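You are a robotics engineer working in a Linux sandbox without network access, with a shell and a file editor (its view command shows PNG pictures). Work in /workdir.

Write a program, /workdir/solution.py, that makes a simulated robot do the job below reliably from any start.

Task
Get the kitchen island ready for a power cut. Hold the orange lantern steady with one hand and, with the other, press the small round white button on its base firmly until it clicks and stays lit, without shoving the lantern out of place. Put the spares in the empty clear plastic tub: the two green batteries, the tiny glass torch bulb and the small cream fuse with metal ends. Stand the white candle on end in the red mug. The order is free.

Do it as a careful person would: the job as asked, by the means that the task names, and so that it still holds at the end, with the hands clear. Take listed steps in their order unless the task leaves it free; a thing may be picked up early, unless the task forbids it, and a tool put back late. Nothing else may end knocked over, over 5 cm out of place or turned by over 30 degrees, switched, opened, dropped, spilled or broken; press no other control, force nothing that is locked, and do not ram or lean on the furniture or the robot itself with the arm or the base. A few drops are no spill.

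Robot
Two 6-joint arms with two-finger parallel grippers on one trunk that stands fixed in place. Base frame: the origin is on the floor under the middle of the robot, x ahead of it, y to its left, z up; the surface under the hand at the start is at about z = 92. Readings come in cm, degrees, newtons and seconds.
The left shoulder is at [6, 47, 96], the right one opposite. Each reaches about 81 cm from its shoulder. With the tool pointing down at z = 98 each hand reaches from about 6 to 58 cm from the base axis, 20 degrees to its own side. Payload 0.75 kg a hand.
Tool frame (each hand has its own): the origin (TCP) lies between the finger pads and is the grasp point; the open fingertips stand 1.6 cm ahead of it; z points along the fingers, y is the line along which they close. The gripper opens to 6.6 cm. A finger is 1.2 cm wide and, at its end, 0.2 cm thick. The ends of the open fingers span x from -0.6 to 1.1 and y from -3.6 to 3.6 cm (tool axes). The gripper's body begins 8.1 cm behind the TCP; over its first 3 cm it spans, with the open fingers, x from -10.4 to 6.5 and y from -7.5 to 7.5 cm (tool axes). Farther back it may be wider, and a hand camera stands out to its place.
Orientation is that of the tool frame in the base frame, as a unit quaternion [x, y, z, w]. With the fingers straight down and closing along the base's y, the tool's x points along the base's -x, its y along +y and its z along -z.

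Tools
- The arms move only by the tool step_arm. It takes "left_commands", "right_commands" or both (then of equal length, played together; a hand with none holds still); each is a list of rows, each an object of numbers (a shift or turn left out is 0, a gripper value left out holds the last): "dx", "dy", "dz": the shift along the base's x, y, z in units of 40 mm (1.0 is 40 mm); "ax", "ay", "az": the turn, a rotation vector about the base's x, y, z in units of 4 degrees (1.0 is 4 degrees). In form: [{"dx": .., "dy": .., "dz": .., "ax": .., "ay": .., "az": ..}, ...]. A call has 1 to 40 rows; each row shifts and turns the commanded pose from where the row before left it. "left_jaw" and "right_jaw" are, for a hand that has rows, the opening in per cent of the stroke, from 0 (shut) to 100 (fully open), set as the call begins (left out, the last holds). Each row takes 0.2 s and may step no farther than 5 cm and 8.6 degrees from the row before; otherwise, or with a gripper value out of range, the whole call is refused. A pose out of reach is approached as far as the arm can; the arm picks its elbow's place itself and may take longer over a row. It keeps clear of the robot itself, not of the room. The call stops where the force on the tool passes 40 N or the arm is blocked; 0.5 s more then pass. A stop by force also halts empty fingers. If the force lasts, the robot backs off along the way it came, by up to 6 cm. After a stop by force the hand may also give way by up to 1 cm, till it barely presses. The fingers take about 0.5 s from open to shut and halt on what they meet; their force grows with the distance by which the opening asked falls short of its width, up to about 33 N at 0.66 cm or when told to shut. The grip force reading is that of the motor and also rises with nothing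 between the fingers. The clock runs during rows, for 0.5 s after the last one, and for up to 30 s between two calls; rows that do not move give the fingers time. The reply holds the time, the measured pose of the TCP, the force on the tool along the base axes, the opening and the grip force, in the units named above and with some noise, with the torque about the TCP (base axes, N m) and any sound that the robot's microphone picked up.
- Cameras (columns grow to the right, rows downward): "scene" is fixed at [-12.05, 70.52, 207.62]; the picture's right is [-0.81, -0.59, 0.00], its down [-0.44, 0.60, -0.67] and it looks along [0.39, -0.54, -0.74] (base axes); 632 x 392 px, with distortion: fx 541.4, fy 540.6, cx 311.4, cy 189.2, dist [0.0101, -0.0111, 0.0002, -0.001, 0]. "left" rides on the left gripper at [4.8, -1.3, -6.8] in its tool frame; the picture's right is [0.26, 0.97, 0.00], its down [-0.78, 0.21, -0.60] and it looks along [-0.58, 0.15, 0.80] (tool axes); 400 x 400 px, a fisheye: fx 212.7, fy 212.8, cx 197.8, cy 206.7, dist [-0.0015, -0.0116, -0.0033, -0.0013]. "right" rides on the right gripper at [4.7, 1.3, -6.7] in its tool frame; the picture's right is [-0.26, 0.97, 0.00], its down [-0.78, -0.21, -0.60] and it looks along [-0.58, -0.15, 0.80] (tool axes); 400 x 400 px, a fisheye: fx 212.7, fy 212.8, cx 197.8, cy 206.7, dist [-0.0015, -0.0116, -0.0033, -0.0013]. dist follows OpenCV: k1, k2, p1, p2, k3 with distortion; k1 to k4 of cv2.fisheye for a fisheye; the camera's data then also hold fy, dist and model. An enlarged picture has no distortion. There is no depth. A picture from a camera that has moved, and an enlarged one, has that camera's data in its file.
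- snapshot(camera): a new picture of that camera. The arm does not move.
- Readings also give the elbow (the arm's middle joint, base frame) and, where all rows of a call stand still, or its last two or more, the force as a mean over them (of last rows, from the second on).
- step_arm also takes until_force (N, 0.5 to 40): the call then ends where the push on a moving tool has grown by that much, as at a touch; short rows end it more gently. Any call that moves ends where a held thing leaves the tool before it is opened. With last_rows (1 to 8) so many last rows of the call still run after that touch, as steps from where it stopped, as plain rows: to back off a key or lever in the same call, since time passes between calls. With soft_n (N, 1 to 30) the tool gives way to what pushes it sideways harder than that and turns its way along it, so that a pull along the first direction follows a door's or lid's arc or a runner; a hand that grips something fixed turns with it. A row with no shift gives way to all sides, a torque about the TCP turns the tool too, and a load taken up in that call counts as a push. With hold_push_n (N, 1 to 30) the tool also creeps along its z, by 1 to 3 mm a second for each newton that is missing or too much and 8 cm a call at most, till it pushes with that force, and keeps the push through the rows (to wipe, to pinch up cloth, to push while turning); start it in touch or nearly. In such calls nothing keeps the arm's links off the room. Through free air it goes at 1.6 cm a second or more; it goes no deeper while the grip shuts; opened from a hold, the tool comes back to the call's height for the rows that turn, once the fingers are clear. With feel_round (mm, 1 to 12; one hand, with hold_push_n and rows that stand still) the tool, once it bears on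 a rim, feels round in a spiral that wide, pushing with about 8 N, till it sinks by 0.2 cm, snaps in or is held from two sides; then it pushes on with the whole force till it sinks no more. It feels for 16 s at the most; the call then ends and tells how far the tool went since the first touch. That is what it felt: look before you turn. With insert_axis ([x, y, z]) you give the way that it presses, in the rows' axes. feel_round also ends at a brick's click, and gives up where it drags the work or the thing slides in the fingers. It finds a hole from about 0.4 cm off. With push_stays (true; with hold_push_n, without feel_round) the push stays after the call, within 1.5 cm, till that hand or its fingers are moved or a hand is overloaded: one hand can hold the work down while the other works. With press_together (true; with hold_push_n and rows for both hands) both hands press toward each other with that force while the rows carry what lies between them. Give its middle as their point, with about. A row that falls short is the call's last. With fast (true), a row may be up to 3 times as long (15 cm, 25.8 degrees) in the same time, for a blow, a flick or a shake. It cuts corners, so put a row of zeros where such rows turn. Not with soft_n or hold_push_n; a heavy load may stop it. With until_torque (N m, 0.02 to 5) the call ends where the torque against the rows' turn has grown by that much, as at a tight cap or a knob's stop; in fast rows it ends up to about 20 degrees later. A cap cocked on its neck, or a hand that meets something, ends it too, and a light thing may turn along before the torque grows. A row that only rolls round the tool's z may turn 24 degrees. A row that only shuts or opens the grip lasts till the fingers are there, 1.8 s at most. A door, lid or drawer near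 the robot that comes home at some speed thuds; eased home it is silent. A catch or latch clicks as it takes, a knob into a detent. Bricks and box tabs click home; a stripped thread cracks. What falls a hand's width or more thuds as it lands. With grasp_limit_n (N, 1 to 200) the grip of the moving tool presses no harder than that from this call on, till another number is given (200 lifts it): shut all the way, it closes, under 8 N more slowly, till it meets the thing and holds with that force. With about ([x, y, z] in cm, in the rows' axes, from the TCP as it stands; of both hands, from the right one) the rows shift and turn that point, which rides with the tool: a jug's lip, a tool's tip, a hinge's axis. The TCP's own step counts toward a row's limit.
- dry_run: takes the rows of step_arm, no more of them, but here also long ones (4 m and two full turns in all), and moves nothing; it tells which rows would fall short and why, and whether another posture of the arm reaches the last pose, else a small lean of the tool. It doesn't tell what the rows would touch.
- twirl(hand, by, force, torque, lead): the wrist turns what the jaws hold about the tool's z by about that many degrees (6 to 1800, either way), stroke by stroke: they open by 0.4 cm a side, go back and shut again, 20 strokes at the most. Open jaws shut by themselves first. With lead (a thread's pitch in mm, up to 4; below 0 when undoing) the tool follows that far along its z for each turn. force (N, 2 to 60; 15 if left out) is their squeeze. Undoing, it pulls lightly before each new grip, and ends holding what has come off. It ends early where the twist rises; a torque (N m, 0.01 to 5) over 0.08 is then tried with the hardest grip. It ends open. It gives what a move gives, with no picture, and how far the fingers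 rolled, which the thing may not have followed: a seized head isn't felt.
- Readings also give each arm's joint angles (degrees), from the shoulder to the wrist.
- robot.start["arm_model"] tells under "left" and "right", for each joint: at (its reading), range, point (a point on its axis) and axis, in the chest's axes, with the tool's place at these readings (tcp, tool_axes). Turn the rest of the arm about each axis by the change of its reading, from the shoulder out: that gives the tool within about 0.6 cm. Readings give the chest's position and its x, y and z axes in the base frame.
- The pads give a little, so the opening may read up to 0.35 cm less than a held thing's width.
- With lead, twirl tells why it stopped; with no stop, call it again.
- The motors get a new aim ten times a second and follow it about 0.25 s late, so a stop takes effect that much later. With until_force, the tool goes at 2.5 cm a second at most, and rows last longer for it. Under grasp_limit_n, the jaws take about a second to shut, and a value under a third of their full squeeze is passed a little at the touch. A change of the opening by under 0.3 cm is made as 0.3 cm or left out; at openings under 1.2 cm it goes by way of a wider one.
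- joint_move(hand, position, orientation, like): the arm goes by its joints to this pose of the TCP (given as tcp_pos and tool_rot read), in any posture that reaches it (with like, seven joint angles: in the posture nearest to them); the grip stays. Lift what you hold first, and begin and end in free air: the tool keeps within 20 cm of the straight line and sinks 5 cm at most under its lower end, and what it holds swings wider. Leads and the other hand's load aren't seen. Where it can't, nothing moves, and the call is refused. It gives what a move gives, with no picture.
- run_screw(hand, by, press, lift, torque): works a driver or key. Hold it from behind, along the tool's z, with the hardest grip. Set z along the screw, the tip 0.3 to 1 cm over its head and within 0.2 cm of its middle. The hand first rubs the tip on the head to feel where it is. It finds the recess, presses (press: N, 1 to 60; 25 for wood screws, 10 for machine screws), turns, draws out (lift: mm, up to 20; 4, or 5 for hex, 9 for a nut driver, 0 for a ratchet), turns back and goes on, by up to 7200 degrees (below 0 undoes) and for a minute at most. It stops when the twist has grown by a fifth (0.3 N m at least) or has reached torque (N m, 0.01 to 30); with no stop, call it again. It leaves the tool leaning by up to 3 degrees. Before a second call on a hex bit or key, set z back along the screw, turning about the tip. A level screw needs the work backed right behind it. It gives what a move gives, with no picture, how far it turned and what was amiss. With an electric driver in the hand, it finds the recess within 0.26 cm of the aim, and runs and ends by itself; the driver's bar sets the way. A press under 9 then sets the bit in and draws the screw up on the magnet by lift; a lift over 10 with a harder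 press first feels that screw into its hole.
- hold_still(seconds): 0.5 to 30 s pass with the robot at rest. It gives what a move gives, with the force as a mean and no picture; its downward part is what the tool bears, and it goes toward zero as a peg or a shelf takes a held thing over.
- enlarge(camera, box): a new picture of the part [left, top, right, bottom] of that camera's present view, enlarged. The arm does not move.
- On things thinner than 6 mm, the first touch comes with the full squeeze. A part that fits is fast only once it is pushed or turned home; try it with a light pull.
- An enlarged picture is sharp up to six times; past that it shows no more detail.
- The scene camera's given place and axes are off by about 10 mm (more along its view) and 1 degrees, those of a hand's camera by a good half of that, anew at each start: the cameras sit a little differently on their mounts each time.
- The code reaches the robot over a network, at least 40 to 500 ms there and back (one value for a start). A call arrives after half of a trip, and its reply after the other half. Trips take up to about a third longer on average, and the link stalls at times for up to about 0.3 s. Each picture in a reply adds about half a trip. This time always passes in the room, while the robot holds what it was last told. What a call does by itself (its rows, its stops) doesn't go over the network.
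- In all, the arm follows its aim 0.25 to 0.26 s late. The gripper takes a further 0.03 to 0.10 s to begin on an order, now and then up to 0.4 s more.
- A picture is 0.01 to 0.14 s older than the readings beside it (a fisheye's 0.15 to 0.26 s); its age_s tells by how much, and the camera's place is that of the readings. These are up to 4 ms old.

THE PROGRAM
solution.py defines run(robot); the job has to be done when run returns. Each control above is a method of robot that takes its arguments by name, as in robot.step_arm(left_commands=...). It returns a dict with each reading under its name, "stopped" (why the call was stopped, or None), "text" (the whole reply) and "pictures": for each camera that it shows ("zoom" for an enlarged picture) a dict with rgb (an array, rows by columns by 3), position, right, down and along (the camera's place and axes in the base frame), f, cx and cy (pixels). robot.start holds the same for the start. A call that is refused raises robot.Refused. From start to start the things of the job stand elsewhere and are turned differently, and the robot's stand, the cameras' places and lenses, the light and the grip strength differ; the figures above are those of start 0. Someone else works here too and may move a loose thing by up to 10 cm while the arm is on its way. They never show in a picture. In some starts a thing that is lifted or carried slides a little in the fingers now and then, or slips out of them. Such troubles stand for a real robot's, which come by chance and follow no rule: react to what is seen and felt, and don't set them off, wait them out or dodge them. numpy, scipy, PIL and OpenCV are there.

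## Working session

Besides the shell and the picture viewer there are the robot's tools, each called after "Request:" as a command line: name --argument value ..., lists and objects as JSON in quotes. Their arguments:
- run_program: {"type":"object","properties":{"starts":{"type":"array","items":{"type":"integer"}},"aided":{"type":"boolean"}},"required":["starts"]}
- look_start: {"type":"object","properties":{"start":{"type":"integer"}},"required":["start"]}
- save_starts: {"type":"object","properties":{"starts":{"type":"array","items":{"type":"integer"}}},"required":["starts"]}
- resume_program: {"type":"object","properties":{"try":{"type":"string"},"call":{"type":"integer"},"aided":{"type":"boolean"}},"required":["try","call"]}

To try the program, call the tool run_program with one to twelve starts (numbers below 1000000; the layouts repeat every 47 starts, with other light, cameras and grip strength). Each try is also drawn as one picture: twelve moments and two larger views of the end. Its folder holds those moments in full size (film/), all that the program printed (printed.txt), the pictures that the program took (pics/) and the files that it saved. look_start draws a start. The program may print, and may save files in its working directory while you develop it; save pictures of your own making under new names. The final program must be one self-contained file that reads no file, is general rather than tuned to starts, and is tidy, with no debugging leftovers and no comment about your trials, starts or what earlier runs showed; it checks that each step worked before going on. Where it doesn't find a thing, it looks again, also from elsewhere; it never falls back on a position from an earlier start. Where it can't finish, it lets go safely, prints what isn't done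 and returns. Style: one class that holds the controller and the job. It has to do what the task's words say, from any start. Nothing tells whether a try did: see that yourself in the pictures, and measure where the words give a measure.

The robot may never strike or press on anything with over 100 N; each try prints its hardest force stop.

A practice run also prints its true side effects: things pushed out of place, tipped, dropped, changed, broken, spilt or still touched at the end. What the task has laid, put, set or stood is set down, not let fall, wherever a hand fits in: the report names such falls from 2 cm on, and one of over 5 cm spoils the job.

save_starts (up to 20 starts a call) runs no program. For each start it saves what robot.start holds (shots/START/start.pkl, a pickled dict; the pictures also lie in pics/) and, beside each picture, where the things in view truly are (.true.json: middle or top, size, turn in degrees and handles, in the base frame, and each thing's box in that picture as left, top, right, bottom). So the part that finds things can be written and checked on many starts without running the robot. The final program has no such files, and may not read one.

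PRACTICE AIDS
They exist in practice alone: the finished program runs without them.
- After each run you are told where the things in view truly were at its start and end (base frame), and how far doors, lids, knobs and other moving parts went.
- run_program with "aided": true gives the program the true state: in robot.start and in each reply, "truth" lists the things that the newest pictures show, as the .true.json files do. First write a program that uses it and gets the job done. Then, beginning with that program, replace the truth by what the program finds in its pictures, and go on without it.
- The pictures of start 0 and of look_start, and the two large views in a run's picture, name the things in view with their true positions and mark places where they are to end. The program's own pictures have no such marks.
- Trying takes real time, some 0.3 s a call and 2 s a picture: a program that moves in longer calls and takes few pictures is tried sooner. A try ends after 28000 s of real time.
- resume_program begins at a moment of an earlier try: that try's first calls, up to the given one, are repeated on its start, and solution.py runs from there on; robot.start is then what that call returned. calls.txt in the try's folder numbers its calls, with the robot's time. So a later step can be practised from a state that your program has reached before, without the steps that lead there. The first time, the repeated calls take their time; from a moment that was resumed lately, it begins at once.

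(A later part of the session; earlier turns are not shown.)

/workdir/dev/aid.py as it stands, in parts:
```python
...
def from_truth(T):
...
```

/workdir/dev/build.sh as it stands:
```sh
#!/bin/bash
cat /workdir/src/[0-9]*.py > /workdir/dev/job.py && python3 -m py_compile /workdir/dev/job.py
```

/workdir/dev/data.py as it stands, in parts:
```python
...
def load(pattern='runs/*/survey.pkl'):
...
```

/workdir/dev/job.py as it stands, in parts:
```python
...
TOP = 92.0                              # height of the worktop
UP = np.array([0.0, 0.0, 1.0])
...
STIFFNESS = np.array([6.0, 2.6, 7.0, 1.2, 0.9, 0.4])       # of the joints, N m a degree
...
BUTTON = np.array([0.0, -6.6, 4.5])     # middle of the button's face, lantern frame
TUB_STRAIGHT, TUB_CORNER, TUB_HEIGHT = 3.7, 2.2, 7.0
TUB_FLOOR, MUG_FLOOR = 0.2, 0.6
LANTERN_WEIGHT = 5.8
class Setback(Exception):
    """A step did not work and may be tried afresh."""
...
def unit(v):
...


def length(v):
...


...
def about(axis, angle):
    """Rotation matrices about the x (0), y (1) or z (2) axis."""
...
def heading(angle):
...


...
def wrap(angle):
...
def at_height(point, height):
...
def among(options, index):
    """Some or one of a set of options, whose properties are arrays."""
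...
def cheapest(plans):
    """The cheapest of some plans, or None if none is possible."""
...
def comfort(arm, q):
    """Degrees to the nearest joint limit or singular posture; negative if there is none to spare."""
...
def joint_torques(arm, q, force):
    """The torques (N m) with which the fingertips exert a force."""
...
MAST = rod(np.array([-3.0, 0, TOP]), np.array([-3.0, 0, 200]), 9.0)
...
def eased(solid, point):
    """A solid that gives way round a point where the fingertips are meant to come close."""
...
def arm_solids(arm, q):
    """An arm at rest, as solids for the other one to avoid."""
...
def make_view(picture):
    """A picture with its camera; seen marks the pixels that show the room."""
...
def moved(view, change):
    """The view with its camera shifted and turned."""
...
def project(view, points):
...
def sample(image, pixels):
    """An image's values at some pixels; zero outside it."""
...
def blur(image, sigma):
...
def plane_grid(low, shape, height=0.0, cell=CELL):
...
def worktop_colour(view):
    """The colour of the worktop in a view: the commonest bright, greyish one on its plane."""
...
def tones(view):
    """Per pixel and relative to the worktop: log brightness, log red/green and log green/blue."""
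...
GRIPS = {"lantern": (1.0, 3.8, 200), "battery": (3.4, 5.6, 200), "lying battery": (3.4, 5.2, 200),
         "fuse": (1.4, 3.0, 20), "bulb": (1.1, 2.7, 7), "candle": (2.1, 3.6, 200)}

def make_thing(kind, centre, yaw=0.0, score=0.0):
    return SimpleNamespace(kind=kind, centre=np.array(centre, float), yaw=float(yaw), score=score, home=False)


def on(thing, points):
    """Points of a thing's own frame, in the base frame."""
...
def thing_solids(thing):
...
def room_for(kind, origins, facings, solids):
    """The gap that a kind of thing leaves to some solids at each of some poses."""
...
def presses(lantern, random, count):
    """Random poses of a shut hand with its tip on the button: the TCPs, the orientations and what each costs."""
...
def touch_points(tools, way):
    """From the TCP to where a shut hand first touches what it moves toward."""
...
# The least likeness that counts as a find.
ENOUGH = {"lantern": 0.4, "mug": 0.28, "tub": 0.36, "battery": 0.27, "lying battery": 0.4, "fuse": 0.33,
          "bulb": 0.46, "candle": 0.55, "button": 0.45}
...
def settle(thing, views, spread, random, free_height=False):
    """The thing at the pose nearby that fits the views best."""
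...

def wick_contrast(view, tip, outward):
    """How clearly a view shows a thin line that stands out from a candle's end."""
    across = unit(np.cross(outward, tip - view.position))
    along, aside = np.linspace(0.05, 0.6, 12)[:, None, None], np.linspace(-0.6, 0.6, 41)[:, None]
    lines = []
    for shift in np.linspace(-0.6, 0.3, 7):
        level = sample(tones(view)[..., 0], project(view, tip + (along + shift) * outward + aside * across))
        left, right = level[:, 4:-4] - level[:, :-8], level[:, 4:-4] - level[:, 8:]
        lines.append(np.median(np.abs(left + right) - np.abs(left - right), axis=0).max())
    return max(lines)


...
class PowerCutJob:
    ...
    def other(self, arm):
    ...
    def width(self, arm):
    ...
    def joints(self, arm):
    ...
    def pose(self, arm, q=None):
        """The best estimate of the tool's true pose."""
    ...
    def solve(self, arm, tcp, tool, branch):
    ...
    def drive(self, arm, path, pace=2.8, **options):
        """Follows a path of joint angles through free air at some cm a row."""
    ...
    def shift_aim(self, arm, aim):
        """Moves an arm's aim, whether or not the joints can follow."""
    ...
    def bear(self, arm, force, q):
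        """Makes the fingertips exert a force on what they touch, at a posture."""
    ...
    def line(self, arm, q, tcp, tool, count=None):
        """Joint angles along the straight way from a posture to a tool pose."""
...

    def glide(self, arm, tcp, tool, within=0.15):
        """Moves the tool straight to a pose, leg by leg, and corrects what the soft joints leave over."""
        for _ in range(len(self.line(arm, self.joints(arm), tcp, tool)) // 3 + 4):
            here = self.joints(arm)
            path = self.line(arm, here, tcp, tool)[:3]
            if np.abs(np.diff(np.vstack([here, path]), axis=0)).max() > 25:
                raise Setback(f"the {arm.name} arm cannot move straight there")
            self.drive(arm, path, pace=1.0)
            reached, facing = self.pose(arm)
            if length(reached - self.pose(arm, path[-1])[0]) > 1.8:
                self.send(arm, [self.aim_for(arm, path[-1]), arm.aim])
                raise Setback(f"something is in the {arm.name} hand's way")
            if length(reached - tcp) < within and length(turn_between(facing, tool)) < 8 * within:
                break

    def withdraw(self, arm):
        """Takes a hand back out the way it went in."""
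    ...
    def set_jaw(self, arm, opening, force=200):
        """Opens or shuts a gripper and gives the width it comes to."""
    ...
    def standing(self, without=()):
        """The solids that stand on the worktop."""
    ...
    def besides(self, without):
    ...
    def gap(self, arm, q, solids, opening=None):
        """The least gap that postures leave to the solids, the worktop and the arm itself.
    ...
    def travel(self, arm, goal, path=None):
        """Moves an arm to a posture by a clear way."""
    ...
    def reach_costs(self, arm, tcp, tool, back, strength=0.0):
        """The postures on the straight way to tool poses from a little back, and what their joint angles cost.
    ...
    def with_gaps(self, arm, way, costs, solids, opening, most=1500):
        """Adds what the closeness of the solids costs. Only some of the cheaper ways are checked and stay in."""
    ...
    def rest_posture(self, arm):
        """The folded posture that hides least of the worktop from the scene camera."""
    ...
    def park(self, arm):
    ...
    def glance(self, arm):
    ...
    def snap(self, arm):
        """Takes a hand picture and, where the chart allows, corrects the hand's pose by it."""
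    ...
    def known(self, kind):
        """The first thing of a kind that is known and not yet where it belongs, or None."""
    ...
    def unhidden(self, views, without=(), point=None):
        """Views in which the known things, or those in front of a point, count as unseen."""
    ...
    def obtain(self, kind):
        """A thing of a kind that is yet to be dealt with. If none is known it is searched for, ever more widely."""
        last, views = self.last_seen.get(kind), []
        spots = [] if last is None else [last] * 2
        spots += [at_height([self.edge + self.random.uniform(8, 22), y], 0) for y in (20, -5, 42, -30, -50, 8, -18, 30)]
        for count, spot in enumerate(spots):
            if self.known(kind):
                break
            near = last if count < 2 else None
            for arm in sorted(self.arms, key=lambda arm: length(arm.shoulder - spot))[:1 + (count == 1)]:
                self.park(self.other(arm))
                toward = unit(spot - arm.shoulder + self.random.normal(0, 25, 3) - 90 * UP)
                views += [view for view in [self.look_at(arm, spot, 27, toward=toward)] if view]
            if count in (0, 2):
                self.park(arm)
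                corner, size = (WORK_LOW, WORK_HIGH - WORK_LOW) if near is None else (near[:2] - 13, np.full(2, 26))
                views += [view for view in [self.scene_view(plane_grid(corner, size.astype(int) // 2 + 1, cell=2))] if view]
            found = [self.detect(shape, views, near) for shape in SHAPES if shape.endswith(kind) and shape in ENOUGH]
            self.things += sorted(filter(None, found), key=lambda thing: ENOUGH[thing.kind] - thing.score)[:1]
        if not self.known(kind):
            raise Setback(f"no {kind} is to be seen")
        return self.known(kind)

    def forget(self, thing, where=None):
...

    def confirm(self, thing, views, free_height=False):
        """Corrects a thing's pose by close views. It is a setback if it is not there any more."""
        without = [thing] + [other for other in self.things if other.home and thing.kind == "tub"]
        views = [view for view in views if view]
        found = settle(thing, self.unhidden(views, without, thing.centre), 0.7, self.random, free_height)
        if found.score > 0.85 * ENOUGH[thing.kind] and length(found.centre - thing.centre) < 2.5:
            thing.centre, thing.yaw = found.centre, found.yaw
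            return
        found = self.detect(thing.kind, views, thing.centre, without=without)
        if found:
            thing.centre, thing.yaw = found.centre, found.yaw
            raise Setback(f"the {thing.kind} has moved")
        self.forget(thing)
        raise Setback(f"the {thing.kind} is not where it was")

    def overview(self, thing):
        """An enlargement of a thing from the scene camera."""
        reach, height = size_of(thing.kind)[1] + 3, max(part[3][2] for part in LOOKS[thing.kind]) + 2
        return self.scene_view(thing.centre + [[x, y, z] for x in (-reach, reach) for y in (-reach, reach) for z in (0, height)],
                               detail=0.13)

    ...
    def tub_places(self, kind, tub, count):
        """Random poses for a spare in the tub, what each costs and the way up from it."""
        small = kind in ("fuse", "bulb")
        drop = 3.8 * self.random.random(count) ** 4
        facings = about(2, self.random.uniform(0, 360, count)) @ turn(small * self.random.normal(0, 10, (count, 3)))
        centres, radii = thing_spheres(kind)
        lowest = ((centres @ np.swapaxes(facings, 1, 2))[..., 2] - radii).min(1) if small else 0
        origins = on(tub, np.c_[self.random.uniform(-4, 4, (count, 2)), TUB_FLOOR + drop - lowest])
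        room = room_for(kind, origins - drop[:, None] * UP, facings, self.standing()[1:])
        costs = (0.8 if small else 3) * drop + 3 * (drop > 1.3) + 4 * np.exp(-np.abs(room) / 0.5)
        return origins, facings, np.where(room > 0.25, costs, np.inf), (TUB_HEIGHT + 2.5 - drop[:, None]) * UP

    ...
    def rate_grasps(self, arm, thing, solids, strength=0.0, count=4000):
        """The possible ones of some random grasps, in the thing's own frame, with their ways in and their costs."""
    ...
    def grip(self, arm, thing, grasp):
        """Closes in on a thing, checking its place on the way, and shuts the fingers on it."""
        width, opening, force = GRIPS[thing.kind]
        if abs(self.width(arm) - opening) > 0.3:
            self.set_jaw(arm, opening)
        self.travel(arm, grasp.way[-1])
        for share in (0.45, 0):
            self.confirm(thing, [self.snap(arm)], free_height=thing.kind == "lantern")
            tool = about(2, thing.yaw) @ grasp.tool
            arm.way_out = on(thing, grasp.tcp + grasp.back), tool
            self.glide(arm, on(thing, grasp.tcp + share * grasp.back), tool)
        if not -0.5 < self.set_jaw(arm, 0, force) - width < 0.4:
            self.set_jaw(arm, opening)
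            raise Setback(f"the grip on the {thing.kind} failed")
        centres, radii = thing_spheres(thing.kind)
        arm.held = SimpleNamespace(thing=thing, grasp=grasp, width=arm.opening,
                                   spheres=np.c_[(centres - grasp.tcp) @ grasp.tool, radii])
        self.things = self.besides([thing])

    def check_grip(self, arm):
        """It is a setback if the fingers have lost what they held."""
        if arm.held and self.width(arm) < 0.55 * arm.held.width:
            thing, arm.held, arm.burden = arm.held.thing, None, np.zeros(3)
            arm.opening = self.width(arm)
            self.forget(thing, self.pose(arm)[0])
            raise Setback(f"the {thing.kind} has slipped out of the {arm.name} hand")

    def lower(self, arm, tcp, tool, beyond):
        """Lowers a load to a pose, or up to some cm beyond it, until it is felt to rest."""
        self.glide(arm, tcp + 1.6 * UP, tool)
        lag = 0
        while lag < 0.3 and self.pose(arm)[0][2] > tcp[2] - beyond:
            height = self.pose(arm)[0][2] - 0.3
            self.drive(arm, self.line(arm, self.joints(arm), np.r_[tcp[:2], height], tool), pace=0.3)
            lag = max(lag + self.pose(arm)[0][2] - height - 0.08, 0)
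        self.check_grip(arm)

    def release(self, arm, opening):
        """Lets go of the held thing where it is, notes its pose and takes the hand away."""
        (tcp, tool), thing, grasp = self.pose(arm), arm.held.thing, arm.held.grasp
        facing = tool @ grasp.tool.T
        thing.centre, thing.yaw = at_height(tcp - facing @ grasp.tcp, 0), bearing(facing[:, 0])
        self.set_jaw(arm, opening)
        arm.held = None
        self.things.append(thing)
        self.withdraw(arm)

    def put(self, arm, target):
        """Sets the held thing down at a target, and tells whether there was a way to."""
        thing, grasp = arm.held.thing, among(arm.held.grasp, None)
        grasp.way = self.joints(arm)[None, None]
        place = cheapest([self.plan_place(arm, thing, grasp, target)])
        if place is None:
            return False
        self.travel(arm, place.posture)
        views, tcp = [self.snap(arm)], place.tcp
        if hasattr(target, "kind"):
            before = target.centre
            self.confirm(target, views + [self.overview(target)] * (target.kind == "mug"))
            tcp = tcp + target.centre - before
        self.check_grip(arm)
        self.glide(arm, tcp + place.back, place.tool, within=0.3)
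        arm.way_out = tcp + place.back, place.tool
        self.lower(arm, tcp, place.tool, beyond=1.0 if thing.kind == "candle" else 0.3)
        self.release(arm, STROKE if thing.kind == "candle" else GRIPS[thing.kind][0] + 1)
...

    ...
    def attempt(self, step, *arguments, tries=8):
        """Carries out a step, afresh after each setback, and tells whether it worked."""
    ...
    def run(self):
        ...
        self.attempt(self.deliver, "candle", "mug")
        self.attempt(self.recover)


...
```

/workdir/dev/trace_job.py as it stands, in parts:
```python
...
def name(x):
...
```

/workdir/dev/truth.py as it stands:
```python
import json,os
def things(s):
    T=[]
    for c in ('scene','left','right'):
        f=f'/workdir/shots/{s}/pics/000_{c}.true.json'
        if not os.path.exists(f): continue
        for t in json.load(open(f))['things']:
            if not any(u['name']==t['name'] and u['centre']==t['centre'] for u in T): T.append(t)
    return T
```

View /tmp/a.png

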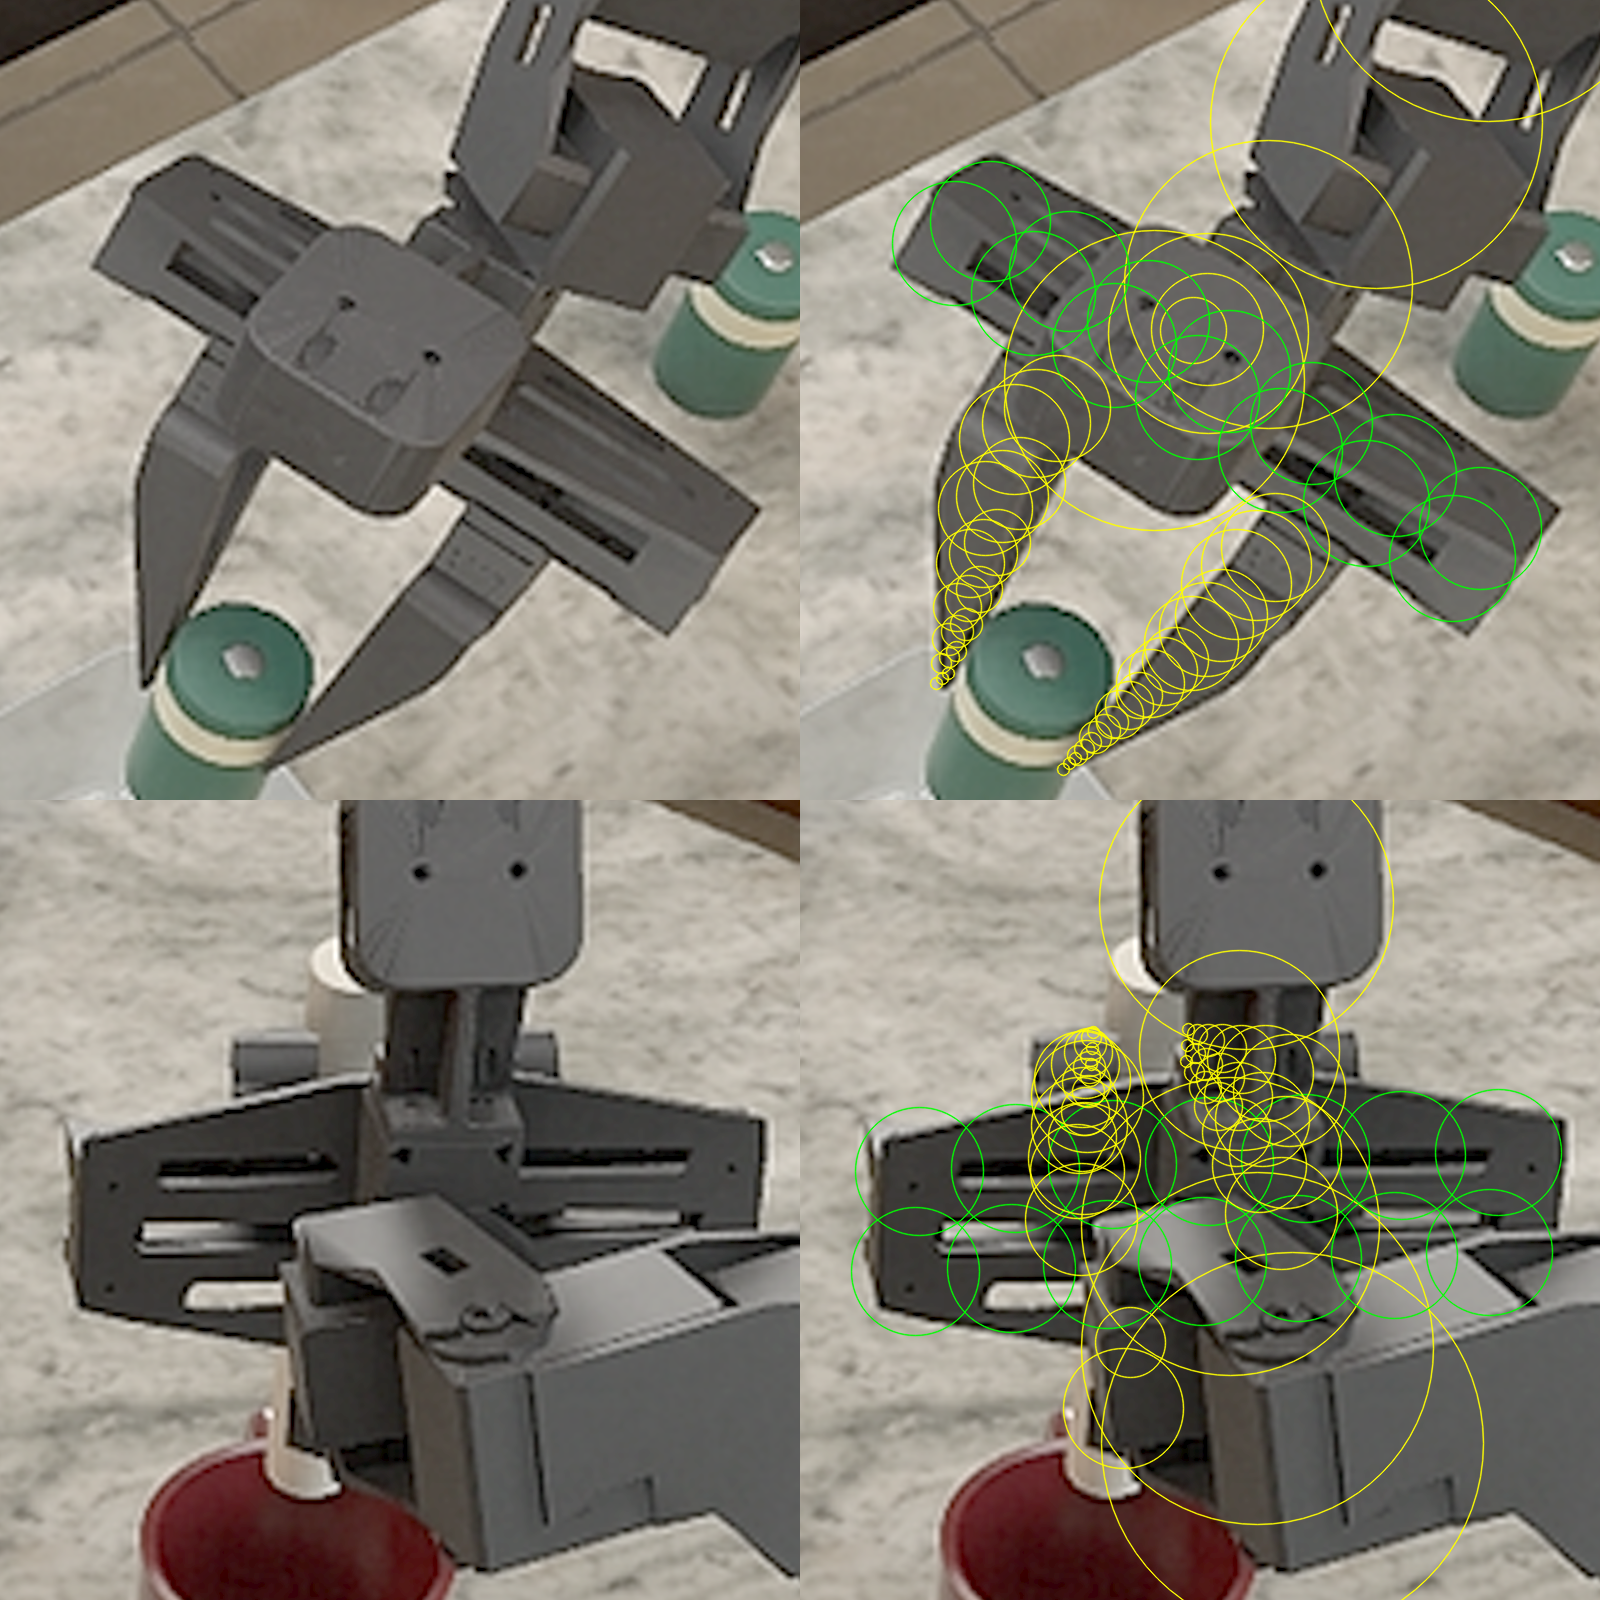

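```bash
cd /workdir; python3 dev/pics.py runs/014_start0 185 188 runs/014_start4 356 359
```

```text
(no output)
```

View /tmp/a.png

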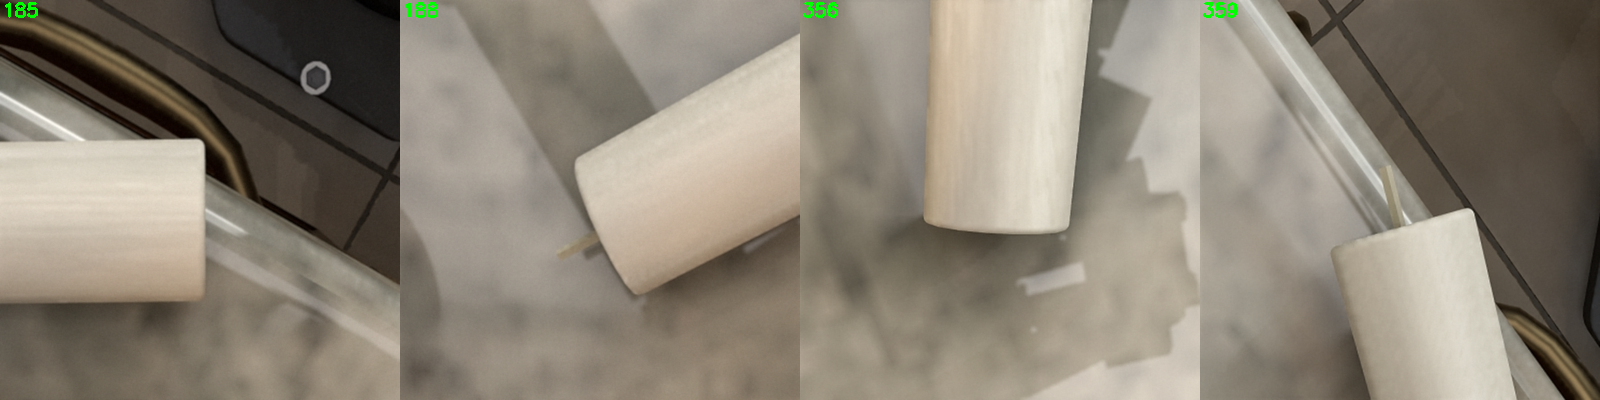

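```bash
cd /workdir; cat > dev/edit.py <<'E'
def sub(f,a,b,n=1):
    f='/workdir/src/'+f; s=open(f).read(); assert s.count(a)>=1,(f,a[:70]); open(f,'w').write(s.replace(a,b) if n==0 else s.replace(a,b,n))
def between(f,a,b,new):
    f='/workdir/src/'+f; s=open(f).read(); i=s.index(a); j=s.index(b,i+1) if b else len(s); open(f,'w').write(s[:i]+new+s[j:])
E
PYTHONPATH=dev python3 - <<'E'
from edit import *
between('35_find.py','def wick_contrast(',None,'''def wick_contrast(view, tip, outward):
    """How clearly a view shows a short, thin line that stands out from a candle's end."""
    across = unit(np.cross(outward, tip - view.position))
    along, aside = np.arange(-0.8, 2.4, 0.04)[:, None, None], np.linspace(-0.45, 0.45, 31)[:, None]
    tone = sample(tones(view), project(view, tip + along * outward + aside * across)) * [1, 2, 3]
    tone = cv2.blur(tone, (1, 7))
    left, right = tone[:, 3:-3] - tone[:, :-6], tone[:, 3:-3] - tone[:, 6:]
    ridge = np.maximum(length(left + right) - length(left - right), 0)
    return max(np.max(ridge[first:first + 8].min(0) - ridge[first + 28:first + 42].mean(0)) for first in range(8, 36))
''')
between('40_ctrl.py','    def glide(','        """Moves the tool straight','    def glide(self, arm, tcp, tool, within=0.4):\n')
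sub('40_ctrl.py','len(self.line(arm, self.joints(arm), tcp, tool)) // 3 + 4','len(self.line(arm, self.joints(arm), tcp, tool)) // 3 + 3')
sub('40_ctrl.py','path = self.line(arm, here, tcp, tool)[:3]','path = self.line(arm, here, tcp, tool)[:4]')
between('60_track.py','    def confirm(','    def overview(','''    def confirm(self, thing, views, free_height=False):
        """Corrects a thing's pose by close views. It is a setback if they do not show it there."""
        without = [thing] + [other for other in self.things if other.home and thing.kind == "tub"]
        found = settle(thing, self.unhidden(filter(None, views), without, thing.centre), 0.7, self.random, free_height)
        if found.score > 0.8 * ENOUGH[thing.kind] and length(found.centre - thing.centre) < 2.5:
            thing.centre, thing.yaw = found.centre, found.yaw
        elif not thing.refound:
            self.forget(thing)
            raise Setback(f"the {thing.kind} does not show where it was")

''')
sub('60_track.py','''            self.things += sorted(filter(None, found), key=lambda thing: ENOUGH[thing.kind] - thing.score)[:1]
''','''            for thing in sorted(filter(None, found), key=lambda thing: ENOUGH[thing.kind] - thing.score)[:1]:
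                thing.refound = last is not None and length(thing.centre - last) < 1.5
                self.things.append(thing)
''')
sub('30_things.py','''def make_thing(kind, centre, yaw=0.0, score=0.0):
    return SimpleNamespace(kind=kind, centre=np.array(centre, float), yaw=float(yaw), score=score, home=False)''',
'''def make_thing(kind, centre, yaw=0.0, score=0.0):
    """A thing is home once it is where the job wants it, and refound if it was missed but had not moved."""
    return SimpleNamespace(kind=kind, centre=np.array(centre, float), yaw=float(yaw), score=score, home=False, refound=False)''')
sub('35_find.py','"tub": 0.36','"tub": 0.44')
sub('00_head.py','TUB_FLOOR, MUG_FLOOR = 0.2, 0.6','TUB_FLOOR, MUG_FLOOR = 0.4, 0.6')
C='70_carry.py'
sub(C,'drop = 3.8 * self.random.random(count) ** 4','drop = 0.35 * small + 3.5 * self.random.random(count) ** 4')
sub(C,'3 * (drop > 1.3)','3 * (drop > 1.6)')
sub(C,'''        for share in (0.45, 0):
''','''        for share, within in ((0.45, 0.4), (0, 0.2)):
''')
sub(C,'self.glide(arm, on(thing, grasp.tcp + share * grasp.back), tool)','self.glide(arm, on(thing, grasp.tcp + share * grasp.back), tool, within)')
between(C,'    def lower(','    def release(','''    def lower(self, arm, tcp, tool, beyond):
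        """Lowers a load to a pose, or up to some cm beyond it, until it is felt to rest."""
        self.glide(arm, tcp + 0.9 * UP, tool, within=0.25)
        (here, tool), lag = self.pose(arm), 0
        while lag < 0.3 and here[2] > tcp[2] - beyond + 0.1:
            goal = here - min(0.45, here[2] - tcp[2] + beyond) * UP
            self.drive(arm, self.line(arm, self.joints(arm), goal, tool), pace=0.5)
            here, tool = self.pose(arm)
            lag = max(lag + here[2] - goal[2] - 0.1, 0)
        self.check_grip(arm)

''')
sub(C,'''            self.confirm(target, views + [self.overview(target)] * (target.kind == "mug"))
''','''            self.confirm(target, views + [self.overview(target)])
''')
sub(C,'''        self.glide(arm, tcp + place.back, place.tool, within=0.3)
''','''        self.glide(arm, tcp + place.back, place.tool, within=0.7)
''')
sub(C,'beyond=1.0 if thing.kind == "candle" else 0.3','beyond={"candle": 0.9, "battery": 0.2}.get(thing.kind, 0)')
sub('90_main.py','''        self.attempt(self.recover)
''','''        self.attempt(self.light_lantern)
        self.attempt(self.restore_lantern)
        self.attempt(self.recover)
''')
sub('90_main.py','''            self.check_grip(arm)
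            self.withdraw(arm)
''','''            self.check_grip(arm)
            if arm.held and arm.held.thing.kind == "lantern":
                self.set_lantern_down(arm)
            self.withdraw(arm)
''')
sub(C,'''            thing, arm.held, arm.burden = arm.held.thing, None, np.zeros(3)
            arm.opening = self.width(arm)
''','''            thing, arm.held, arm.burden = arm.held.thing, None, np.zeros(3)
            self.set_jaw(arm, GRIPS[thing.kind][1])
''')
E
cat > src/80_lantern.py <<'E'

    # -- the lantern

    def plan_press(self, lantern):
        """The cheapest way to hold the lantern, at some pose, with one hand and press its button with the other."""
        others = self.standing([self.known("lantern")]) + [MAST]
        body, plans = thing_solids(lantern), []
        for presser in self.arms:
            holder = self.other(presser)
            tcp, tool, cost = presses(lantern, self.random, 5000)
            way, reach = self.reach_costs(presser, tcp, tool, 5 * heading(lantern.yaw - 90), strength=6)
            cost = self.with_gaps(presser, way, cost + reach, others + [eased(part, on(lantern, BUTTON)) for part in body], 0, 300)
            best = cost.argmin()
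            if np.isfinite(cost[best]):
                presser_solids = [solid for q in way[[0, -1], best] for solid in arm_solids(presser, q)]
                holds = self.rate_grasps(holder, lantern, others + body + presser_solids, strength=3, count=2000)
                if len(holds.cost):
                    plans.append(SimpleNamespace(presser=presser, tool=tool[best], posture=way[-1, best],
                                                 grasp=among(holds, holds.cost.argmin()), cost=cost[best] + holds.cost.min()))
        return cheapest(plans)

    def plan_shift(self, lantern, goal):
        """The cheapest clear way for the lantern to a pose: the poses along it, where it may rest, and its lift."""
        solids = self.standing([lantern]) + [lambda p: p[..., 0] - self.edge + 8]
        shift, swing, plans = goal.centre - lantern.centre, wrap(goal.yaw - lantern.yaw), []
        for swing in (swing, swing - 360 * np.sign(swing))[:1 + (abs(swing) > 100)]:
            share = np.linspace(0, 1, int(max(length(shift), abs(swing) / 6)) + 2)
            centres, yaws = lantern.centre + share[:, None] * shift, lantern.yaw + share * swing
            rooms = {lift: room_for("lantern", centres + (lift - 1) * UP, about(2, yaws), solids) for lift in (1, 2, 7)}
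            needed = min(1.0, rooms[1][0] - 0.2, rooms[1][-1] - 0.2)
            plans += [SimpleNamespace(centres=centres, yaws=yaws, rests=rooms[1] > needed, lift=lift,
                                      cost=abs(swing) / 90 + 0.6 * length(shift) + lift)
                      for lift in (2, 7) if rooms[lift].min() > needed]
        return cheapest(plans)

    def pressing_pose(self, lantern):
        """The pose, as near to its own place as may be, at which the lantern can be held and its button reached."""
        plan = self.plan_press(lantern)
        best, least = lantern, plan.cost - 4 if plan else np.inf
        count = 1500
        shifts = heading(self.random.uniform(0, 360, count)) * np.maximum(self.random.uniform(-4, 22, (count, 1)), 0)
        yaws = self.random.uniform(0, 360, count)
        centres = self.lantern_place.centre + shifts
        reaches = np.array([length(centres + 10 * heading(yaws - 90) - arm.shoulder) for arm in self.arms])
        holds = np.array([length(centres - arm.shoulder) for arm in self.arms[::-1]])
        room = room_for("lantern", centres, about(2, yaws), self.standing([lantern]))
        likely = (room > 1) & (centres[:, 0] > self.edge + 7) & ((reaches < 76) & (holds < 74)).any(0)
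        for i in sorted(np.flatnonzero(likely), key=lambda i: length(shifts[i])):
            if 0.6 * length(shifts[i]) + 6 > least:
                break
            goal = make_thing("lantern", centres[i], yaws[i])
            shift = self.plan_shift(lantern, goal)
            plan = shift and shift.cost + 4 < least and self.plan_press(goal)
            if plan and plan.cost + shift.cost < least:
                best, least = goal, plan.cost + shift.cost
        return best

    def plan_stroke(self, arm, lantern, shift):
        """The grasp with which an arm takes the lantern farthest along its way."""
        grasp = self.rate_grasps(arm, lantern, self.solids(arm), strength=2, count=2500)
        solids, q, going = self.solids(arm, [lantern]), grasp.way[:, 0], np.arange(len(grasp.cost))
        steps = np.zeros(len(going), int)
        for step, (centre, facing) in enumerate(zip(shift.centres, about(2, shift.yaws))):
            tcp, tool = centre + grasp.tcp[going] @ facing.T, facing @ grasp.tool[going]
            lifted, down, away = (self.solve(arm, tcp + offset, tool, np.sign(q[:, 4]))
                                  for offset in (shift.lift * UP, 0, grasp.back[going] @ facing.T))
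            able = (comfort(arm, lifted) > 0) & (lifted[:, 2] - arm.crook > 38) & (np.abs(lifted - q).max(1) < 25)
            able[able] = self.gap(arm, lifted[able], solids, GRIPS["lantern"][1]) > 1.5
            steps[going[able & (np.minimum(comfort(arm, down), comfort(arm, away)) > 0) & shift.rests[step]]] = step
            q, going = lifted[able], going[able]
        if not steps.any():
            return None
        costs = grasp.cost + 20 * (1 - steps / (len(shift.yaws) - 1)) + 3 * (steps < len(shift.yaws) - 1)
        best = costs.argmin()
        return SimpleNamespace(arm=arm, grasp=among(grasp, best), steps=steps[best], cost=costs[best])

    def see_lantern(self):
        """Locates the lantern with the scene camera."""
        lantern = self.obtain("lantern")
        self.confirm(lantern, [self.overview(lantern)])
        lantern.centre = at_height(lantern.centre, 0)
        return lantern

    def move_lantern(self, goal):
        """Carries the lantern by its handle to a pose, just off the worktop and in as many strokes as it takes."""
        for _ in range(8):
            lantern = self.see_lantern()
            if length(goal.centre - lantern.centre) < 0.8 and abs(wrap(goal.yaw - lantern.yaw)) < 6:
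                return
            shift = self.plan_shift(lantern, goal)
            stroke = shift and cheapest(self.plan_stroke(arm, lantern, shift) for arm in self.arms)
            if not stroke:
                raise Setback("there is no way to move the lantern")
            arm, grasp = stroke.arm, stroke.grasp
            self.park(self.other(arm))
            self.grip(arm, lantern, grasp)
            centres = shift.centres[:stroke.steps + 1] + lantern.centre - shift.centres[0] + shift.lift * UP
            facings = about(2, shift.yaws[:stroke.steps + 1] + wrap(lantern.yaw - shift.yaws[0]))
            self.bear(arm, LANTERN_WEIGHT * UP, self.joints(arm))
            self.glide(arm, centres[0] + facings[0] @ grasp.tcp, facings[0] @ grasp.tool)
            self.drive(arm, self.solve(arm, centres + facings @ grasp.tcp, facings @ grasp.tool, np.sign(self.joints(arm)[4])), pace=1.2)
            self.glide(arm, centres[-1] + facings[-1] @ grasp.tcp + (1.2 - shift.lift) * UP, facings[-1] @ grasp.tool, within=0.25)
            self.check_grip(arm)
            self.set_lantern_down(arm)
            self.park(arm)
        raise Setback("the lantern does not come to its place")

    def set_lantern_down(self, arm):
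        """Rests the lantern on the worktop where it is and lets go of it."""
        lantern, grasp = arm.held.thing, arm.held.grasp
        tcp, tool = self.pose(arm)
        if arm.burden[2] > 0:
            self.drive(arm, self.line(arm, self.joints(arm), np.r_[tcp[:2], lantern.centre[2] + grasp.tcp[2]], tool), pace=0.4)
        self.bear(arm, np.zeros(3), self.joints(arm))
        tcp, tool = self.pose(arm)
        arm.way_out = tcp + tool @ grasp.tool.T @ grasp.back, tool
        self.release(arm, GRIPS["lantern"][1])

    def find_button(self, arm, lantern, tool):
        """Brings a shut hand close before the button, locating that from two views on the way."""
        button, views = make_thing("button", lantern.centre, lantern.yaw), []
        inward = heading(lantern.yaw + 90)
        for back in (2.2, 1.5):
            views.append(self.glance(arm))
            button = settle(button, views, 0.6, self.random, free_height=True)
            if button.score < ENOUGH["button"]:
                raise Setback("the button does not show")
            tcp = on(button, BUTTON) - touch_points(tool, inward)
            arm.way_out = tcp - 5 * inward, tool
            self.glide(arm, tcp - back * inward, tool, within=0.25)
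        return tcp, inward

    def push_button(self, arm, tcp, inward):
        """Feeds a fingertip forward until the button clicks, presses it home and eases off again."""
        tool = self.pose(arm)[1]
        for back in (1.0, 0.5):
            self.drive(arm, self.line(arm, self.joints(arm), tcp - back * inward, tool), pace=0.5)
        relaxed, pushed, gained = arm.aim, 0.0, 1.0
        while pushed < 24 and not self.clicked:
            q, (here, facing) = self.joints(arm), self.pose(arm)
            depth = (here - tcp) @ inward
            aside = here - tcp - depth * inward
            if length(aside) > 0.8 or depth > 1.4:
                break
            step = self.solve(arm, here - 0.4 * aside + 0.2 * (gained > 0.06) * inward, facing, np.sign(q[4])) - q
            if gained <= 0.06:
                step, pushed = step + joint_torques(arm, q, 2 * inward) / STIFFNESS, pushed + 2
            self.clicked = "click" in str(self.shift_aim(arm, arm.aim + step).get("heard"))
            gained = (self.pose(arm)[0] - here) @ inward
        if self.clicked:
            for _ in range(3):
                self.shift_aim(arm, arm.aim + joint_torques(arm, self.joints(arm), 2 * inward) / STIFFNESS)
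        self.shift_aim(arm, relaxed)

    def light_lantern(self):
        """Holds the lantern down by its handle and presses its button with the other hand."""
        if self.clicked:
            return
        lantern = self.see_lantern()
        self.lantern_place = self.lantern_place or make_thing("lantern", lantern.centre, lantern.yaw)
        self.move_lantern(self.pressing_pose(lantern))
        lantern = self.known("lantern")
        plan = self.plan_press(lantern)
        if plan is None:
            raise Setback("the hands cannot reach both handle and button")
        presser, holder = plan.presser, self.other(plan.presser)
        self.set_jaw(presser, 0)
        self.grip(holder, lantern, plan.grasp)
        self.things.append(lantern)
        try:
            steady = self.joints(holder)
            self.travel(presser, plan.posture)
            self.snap(presser)
            self.bear(holder, -12 * UP, steady)
            self.push_button(presser, *self.find_button(presser, lantern, plan.tool))
            self.withdraw(presser)
        finally:
            self.things = self.besides([lantern])
        self.set_lantern_down(holder)
        if not self.clicked:
            raise Setback("the button did not click")

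    def restore_lantern(self):
        self.move_lantern(self.lantern_place)
E
dev/build.sh
cat > /tmp/wk.py <<'E'
import sys,pickle; sys.path.insert(0,'/workdir/dev')
from job import *
import aid,re,glob
for run in sys.argv[1:]:
    log=pickle.load(open(run+'/log.pkl','rb'))
    for i,(m,k,r) in enumerate(log):
        if m=='enlarge' and k['camera']!='scene':
            v=make_view(r['pictures']['zoom']); v.white=worktop_colour(v)
            c=make_thing('candle',[0,0,0])
            T=[t for t in aid.from_truth(log[i-1][2]['truth']) if t.kind=='candle'][0]
            best=None
            ray=unit(np.r_[(np.array(v.rgb.shape[1::-1])/2-v.centre)/v.focal,1])@v.axes.T; tip=v.position+ray*(TOP+1.05-v.position[2])/ray[2]
            side=np.sign((tip-T.centre)@heading(T.yaw))
            print(run,i,'wick' if side>0 else 'foot',[round(float(wick_contrast(v,tip,side*heading(T.yaw+d))),2) for d in(-3,0,3)])
E
python3 /tmp/wk.py runs/014_start0 runs/014_start4
```

```text
runs/014_start0 185 foot [0.03, 0.08, 0.23]
runs/014_start0 188 wick [0.34, 0.33, 0.34]
runs/014_start4 356 foot [0.01, 0.01, 0.0]
runs/014_start4 359 wick [0.51, 0.5, 0.5]
```

```bash
cd /workdir; cat > dev/feas.py <<'E'
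import sys,pickle,time; sys.path.insert(0,'/workdir/dev')
from job import *
import truth,aid
np.set_printoptions(precision=1,suppress=True,linewidth=200)
class F(PowerCutJob):
    def joints(s,arm): return s.rest[arm.name]
def make(s):
    j=F(SimpleNamespace(start=pickle.load(open(f'/workdir/shots/{s}/start.pkl','rb')))); j.rest={a.name:j.rest_posture(a) for a in j.arms}
    T=truth.things(s); j.things=aid.from_truth(T)
    dr=[t for t in T if 'drawer' in t['name'] and t.get('handles')]; gl=[t for t in T if t['name']=='juice glass']
    j.edge=dr[0]['handles'][0][0]+0.5 if dr else min(t['centre'][0] for t in gl)-32.5
    return j
if __name__=='__main__':
  for s in map(int,sys.argv[1:]):
    j=make(s); t0=time.time()
    j.things=[t for t in j.things if t.kind in('lantern','tub','mug')]
    m=j.known('mug'); j.things.append(make_thing('standing candle',m.centre))
    L=j.known('lantern'); j.lantern_place=make_thing('lantern',L.centre,L.yaw)
    g=j.pressing_pose(L); t1=time.time()-t0; p=j.plan_press(g); out=''
    if g is not L:
        for n in range(8):
            if length(g.centre-L.centre)<0.1 and abs(wrap(g.yaw-L.yaw))<1: break
            sh=j.plan_shift(L,g); st=sh and cheapest(j.plan_stroke(a,L,sh) for a in j.arms)
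            if not st: out+=' STUCK'; break
            out+=f' [{st.arm.name[0]} {st.steps}/{len(sh.yaws)-1} lift{sh.lift} {st.grasp.cost:.1f}]'; L.centre,L.yaw=sh.centres[st.steps],sh.yaws[st.steps]
    P=j.lantern_place
    print(f'{s:2d} e{j.edge:.0f} {t1:.0f}s L{P.centre[:2]}{P.yaw:.0f} shift {length(g.centre-P.centre):.1f} turn {wrap(g.yaw-P.yaw):.0f}',p and f'{p.presser.name} {p.cost:.1f} bend {p.posture[2]:.0f}/{p.grasp.way[0,2]:.0f}',out,flush=True)
E
(python3 dev/feas.py $(seq 0 2 33) > /tmp/f0.txt 2>&1 &  timeout 570 python3 dev/feas.py $(seq 1 2 33) > /tmp/f1.txt 2>&1; wait); sort -n /tmp/f0.txt /tmp/f1.txt
```

```text
                                                 ~~~^^^^^^^^^^^^^^^^^^^^^^^^^^^^
                                                 ~~~^^^^^^^^^^^^^^^^^^^^^^^^^^^^
    j.edge=dr[0]['handles'][0][0]+0.5 if dr else min(t['centre'][0] for t in gl)-32.5
    j.edge=dr[0]['handles'][0][0]+0.5 if dr else min(t['centre'][0] for t in gl)-32.5
    j=make(s); t0=time.time()
    j=make(s); t0=time.time()
  File "/workdir/dev/feas.py", line 11, in make
  File "/workdir/dev/feas.py", line 11, in make
  File "/workdir/dev/feas.py", line 15, in <module>
  File "/workdir/dev/feas.py", line 15, in <module>
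 0 e30 1s L[50.4 -5.7]166 shift 0.0 turn 46 left 2.8 bend 103/75  [r 8/8 lift2 2.1]
Traceback (most recent call last):
Traceback (most recent call last):
ValueError: min() iterable argument is empty
ValueError: min() iterable argument is empty
 1 e35 0s L[55. -3.]-120 shift 0.0 turn 0 left 2.6 bend 104/60 
 2 e30 3s L[ 48.9 -12.1]57 shift 0.0 turn 146 left 2.5 bend 99/89  [r 18/25 lift2 2.3] [r 7/7 lift2 1.4]
 4 e30 9s L[ 48.1 -21.1]67 shift 0.0 turn 124 left 4.5 bend 77/96  [r 21/21 lift2 2.2]
```

```bash
cd /workdir; python3 - <<'E'
import sys,pickle; sys.path.insert(0,'dev')
from job import *
out={}
for s in range(34):
    st=pickle.load(open(f'shots/{s}/start.pkl','rb')); v=make_view(st['pictures']['scene']); v.white=worktop_colour(v)
    P=plane_grid(np.array([22.,-50]),(150,200),cell=0.25*np.array(1)); P[...,1]*=1; P[...,1]=(P[...,1]+50)*2-50
    t=sample(tones(v),project(v,P)); m=((t[...,0]>-0.6)&(length(t[...,1:])<0.2)).mean(1)
    out[s]=float(22+0.25*np.flatnonzero(m>0.5*m.max())[0])
print(out); pickle.dump(out,open('dev/edges.pkl','wb'))
E
sed -i "s|    j.edge=dr.*|    j.edge=pickle.load(open('/workdir/dev/edges.pkl','rb'))[s]|" dev/feas.py
PYTHONPATH=dev python3 - <<'E'
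from edit import *
L='80_lantern.py'
sub(L,'plan.cost - 4 if plan else np.inf','plan.cost - 9 if plan else np.inf')
sub(L,'if 0.6 * length(shifts[i]) + 6 > least:','if 0.6 * length(shifts[i]) + 5 > least:')
sub(L,'shift.cost + 4 < least','shift.cost + 2.5 < least')
E
dev/build.sh; (python3 dev/feas.py $(seq 0 2 33) > /tmp/f0.txt 2>&1 &  timeout 570 python3 dev/feas.py $(seq 1 2 33) > /tmp/f1.txt 2>&1; wait); sort -n /tmp/f0.txt /tmp/f1.txt
```

```text
{0: 28.75, 1: 35.25, 2: 29.75, 3: 34.25, 4: 31.0, 5: 31.5, 6: 22.5, 7: 22.0, 8: 26.5, 9: 39.75, 10: 38.5, 11: 31.75, 12: 32.0, 13: 31.25, 14: 22.0, 15: 42.75, 16: 32.75, 17: 30.75, 18: 34.0, 19: 34.75, 20: 38.5, 21: 35.5, 22: 30.0, 23: 35.0, 24: 22.0, 25: 22.0, 26: 22.0, 27: 36.5, 28: 30.25, 29: 45.0, 30: 32.25, 31: 35.75, 32: 36.25, 33: 31.0}
 0 e29 2s L[50.4 -5.7]166 shift 1.7 turn 64 left 2.1 bend 107/75  [r 11/11 lift2 2.1]
 1 e35 0s L[55. -3.]-120 shift 0.0 turn 0 left 2.6 bend 104/60 
 2 e30 10s L[ 48.9 -12.1]57 shift 0.0 turn 155 left 2.5 bend 95/79  [r 17/26 lift2 2.2] [r 9/9 lift2 1.6]
 3 e34 2s L[55.7 -4. ]176 shift 1.7 turn 54 left 2.6 bend 96/69  [r 9/9 lift2 3.3]
 4 e31 32s L[ 48.1 -21.1]67 shift 0.0 turn 139 left 3.5 bend 80/96  [r 24/24 lift2 2.9]
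 5 e32 0s L[50.2  7.1]-100 shift 0.0 turn 0 right 4.0 bend 74/71 
 6 e22 1s L[64.3 -9.8]-77 shift 22.0 turn -21 left 2.2 bend 85/90  STUCK
 7 e22 0s L[61.2  9. ]178 shift 18.6 turn 41 left 2.3 bend 139/65  [l 19/19 lift2 2.8]
 8 e26 1s L[54.9 -1. ]3 shift 8.3 turn -115 left 1.9 bend 106/73  [r 8/20 lift2 3.1] [l 12/12 lift2 3.9]
 9 e40 17s L[57.8 -8.6]4 shift 0.0 turn -131 left 2.7 bend 89/62  [r 9/22 lift2 2.7] [r 10/13 lift2 2.7] [r 3/3 lift2 1.7]
10 e38 11s L[ 50.5 -12.4]-44 shift 0.0 turn -84 left 2.1 bend 88/85  [r 15/15 lift2 2.3]
11 e32 0s L[55.1 -4.6]-174 shift 0.0 turn 0 left 4.4 bend 96/54 
12 e32 13s L[ 48.6 -18.8]138 shift 0.0 turn 74 left 2.5 bend 86/85  [r 13/13 lift2 1.8]
13 e31 0s L[ 49.5 -10.9]-70 shift 0.0 turn 0 left 5.7 bend 60/74 
14 e22 1s L[ 58.  -26.7]176 shift 17.0 turn 48 left 3.0 bend 80/98  [r 18/18 lift2 0.8]
15 e43 0s L[52.7 -5.7]-114 shift 0.0 turn 0 left 2.1 bend 96/68 
16 e33 27s L[ 53.  -19.8]109 shift 0.0 turn 100 left 3.5 bend 78/86  [r 17/17 lift2 2.2]
17 e31 8s L[ 46.1 -19.3]122 shift 0.0 turn 82 left 2.7 bend 88/98  [r 14/14 lift2 1.9]
18 e34 0s L[ 55.2 -17.1]-110 shift 0.0 turn 0 left 4.8 bend 68/72 
19 e35 4s L[ 54.1 -10.4]58 shift 5.7 turn -67 right 5.5 bend 121/49  [r 12/12 lift2 0.9]
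20 e38 0s L[56.8  4.1]-120 shift 0.0 turn 0 right 6.7 bend 59/61 
21 e36 22s L[ 53.4 -14.8]-4 shift 0.0 turn -120 left 2.6 bend 80/81  [r 17/20 lift2 2.5] [r 3/3 lift2 0.9]
22 e30 7s L[ 48.4 -12.6]66 shift 0.0 turn 158 left 2.1 bend 92/77  [r 19/27 lift2 2.5] [r 8/8 lift2 0.9]
23 e35 0s L[ 49.7 -10.5]-1 shift 0.0 turn 0 None 
24 e22 1s L[ 48.2 -18.6]106 shift 5.9 turn 94 left 2.7 bend 90/103  [r 16/16 lift2 2.0]
25 e22 0s L[46.8 -8.3]-148 shift 0.0 turn 0 left 2.4 bend 105/82 
26 e22 3s L[ 52.1 -21.4]98 shift 9.6 turn 86 left 2.9 bend 79/105  [r 15/15 lift2 2.0]
27 e36 22s L[ 53.  -18.4]172 shift 0.3 turn 38 left 4.0 bend 75/86  [r 7/7 lift2 0.9]
28 e30 0s L[ 48.6 -10.5]-177 shift 0.0 turn 0 left 3.7 bend 81/78 
29 e45 31s L[62.1 -1.6]-35 shift 5.0 turn -3 right 3.8 bend 90/49  [r 2/6 lift2 5.7] STUCK
30 e32 28s L[ 48.8 -20.5]146 shift 0.0 turn 58 left 2.9 bend 83/85  [r 10/10 lift2 1.1]
31 e36 12s L[56.4 -5. ]-174 shift 0.0 turn 51 left 2.6 bend 91/61  [r 9/9 lift2 2.3]
32 e36 2s L[47.6 -2.1]24 shift 0.0 turn -59 right 2.3 bend 123/66  [r 10/10 lift2 2.2]
33 e31 1s L[56.3 -4.3]-174 shift 5.9 turn 14 left 2.4 bend 104/70  [r 6/6 lift2 2.5]
```

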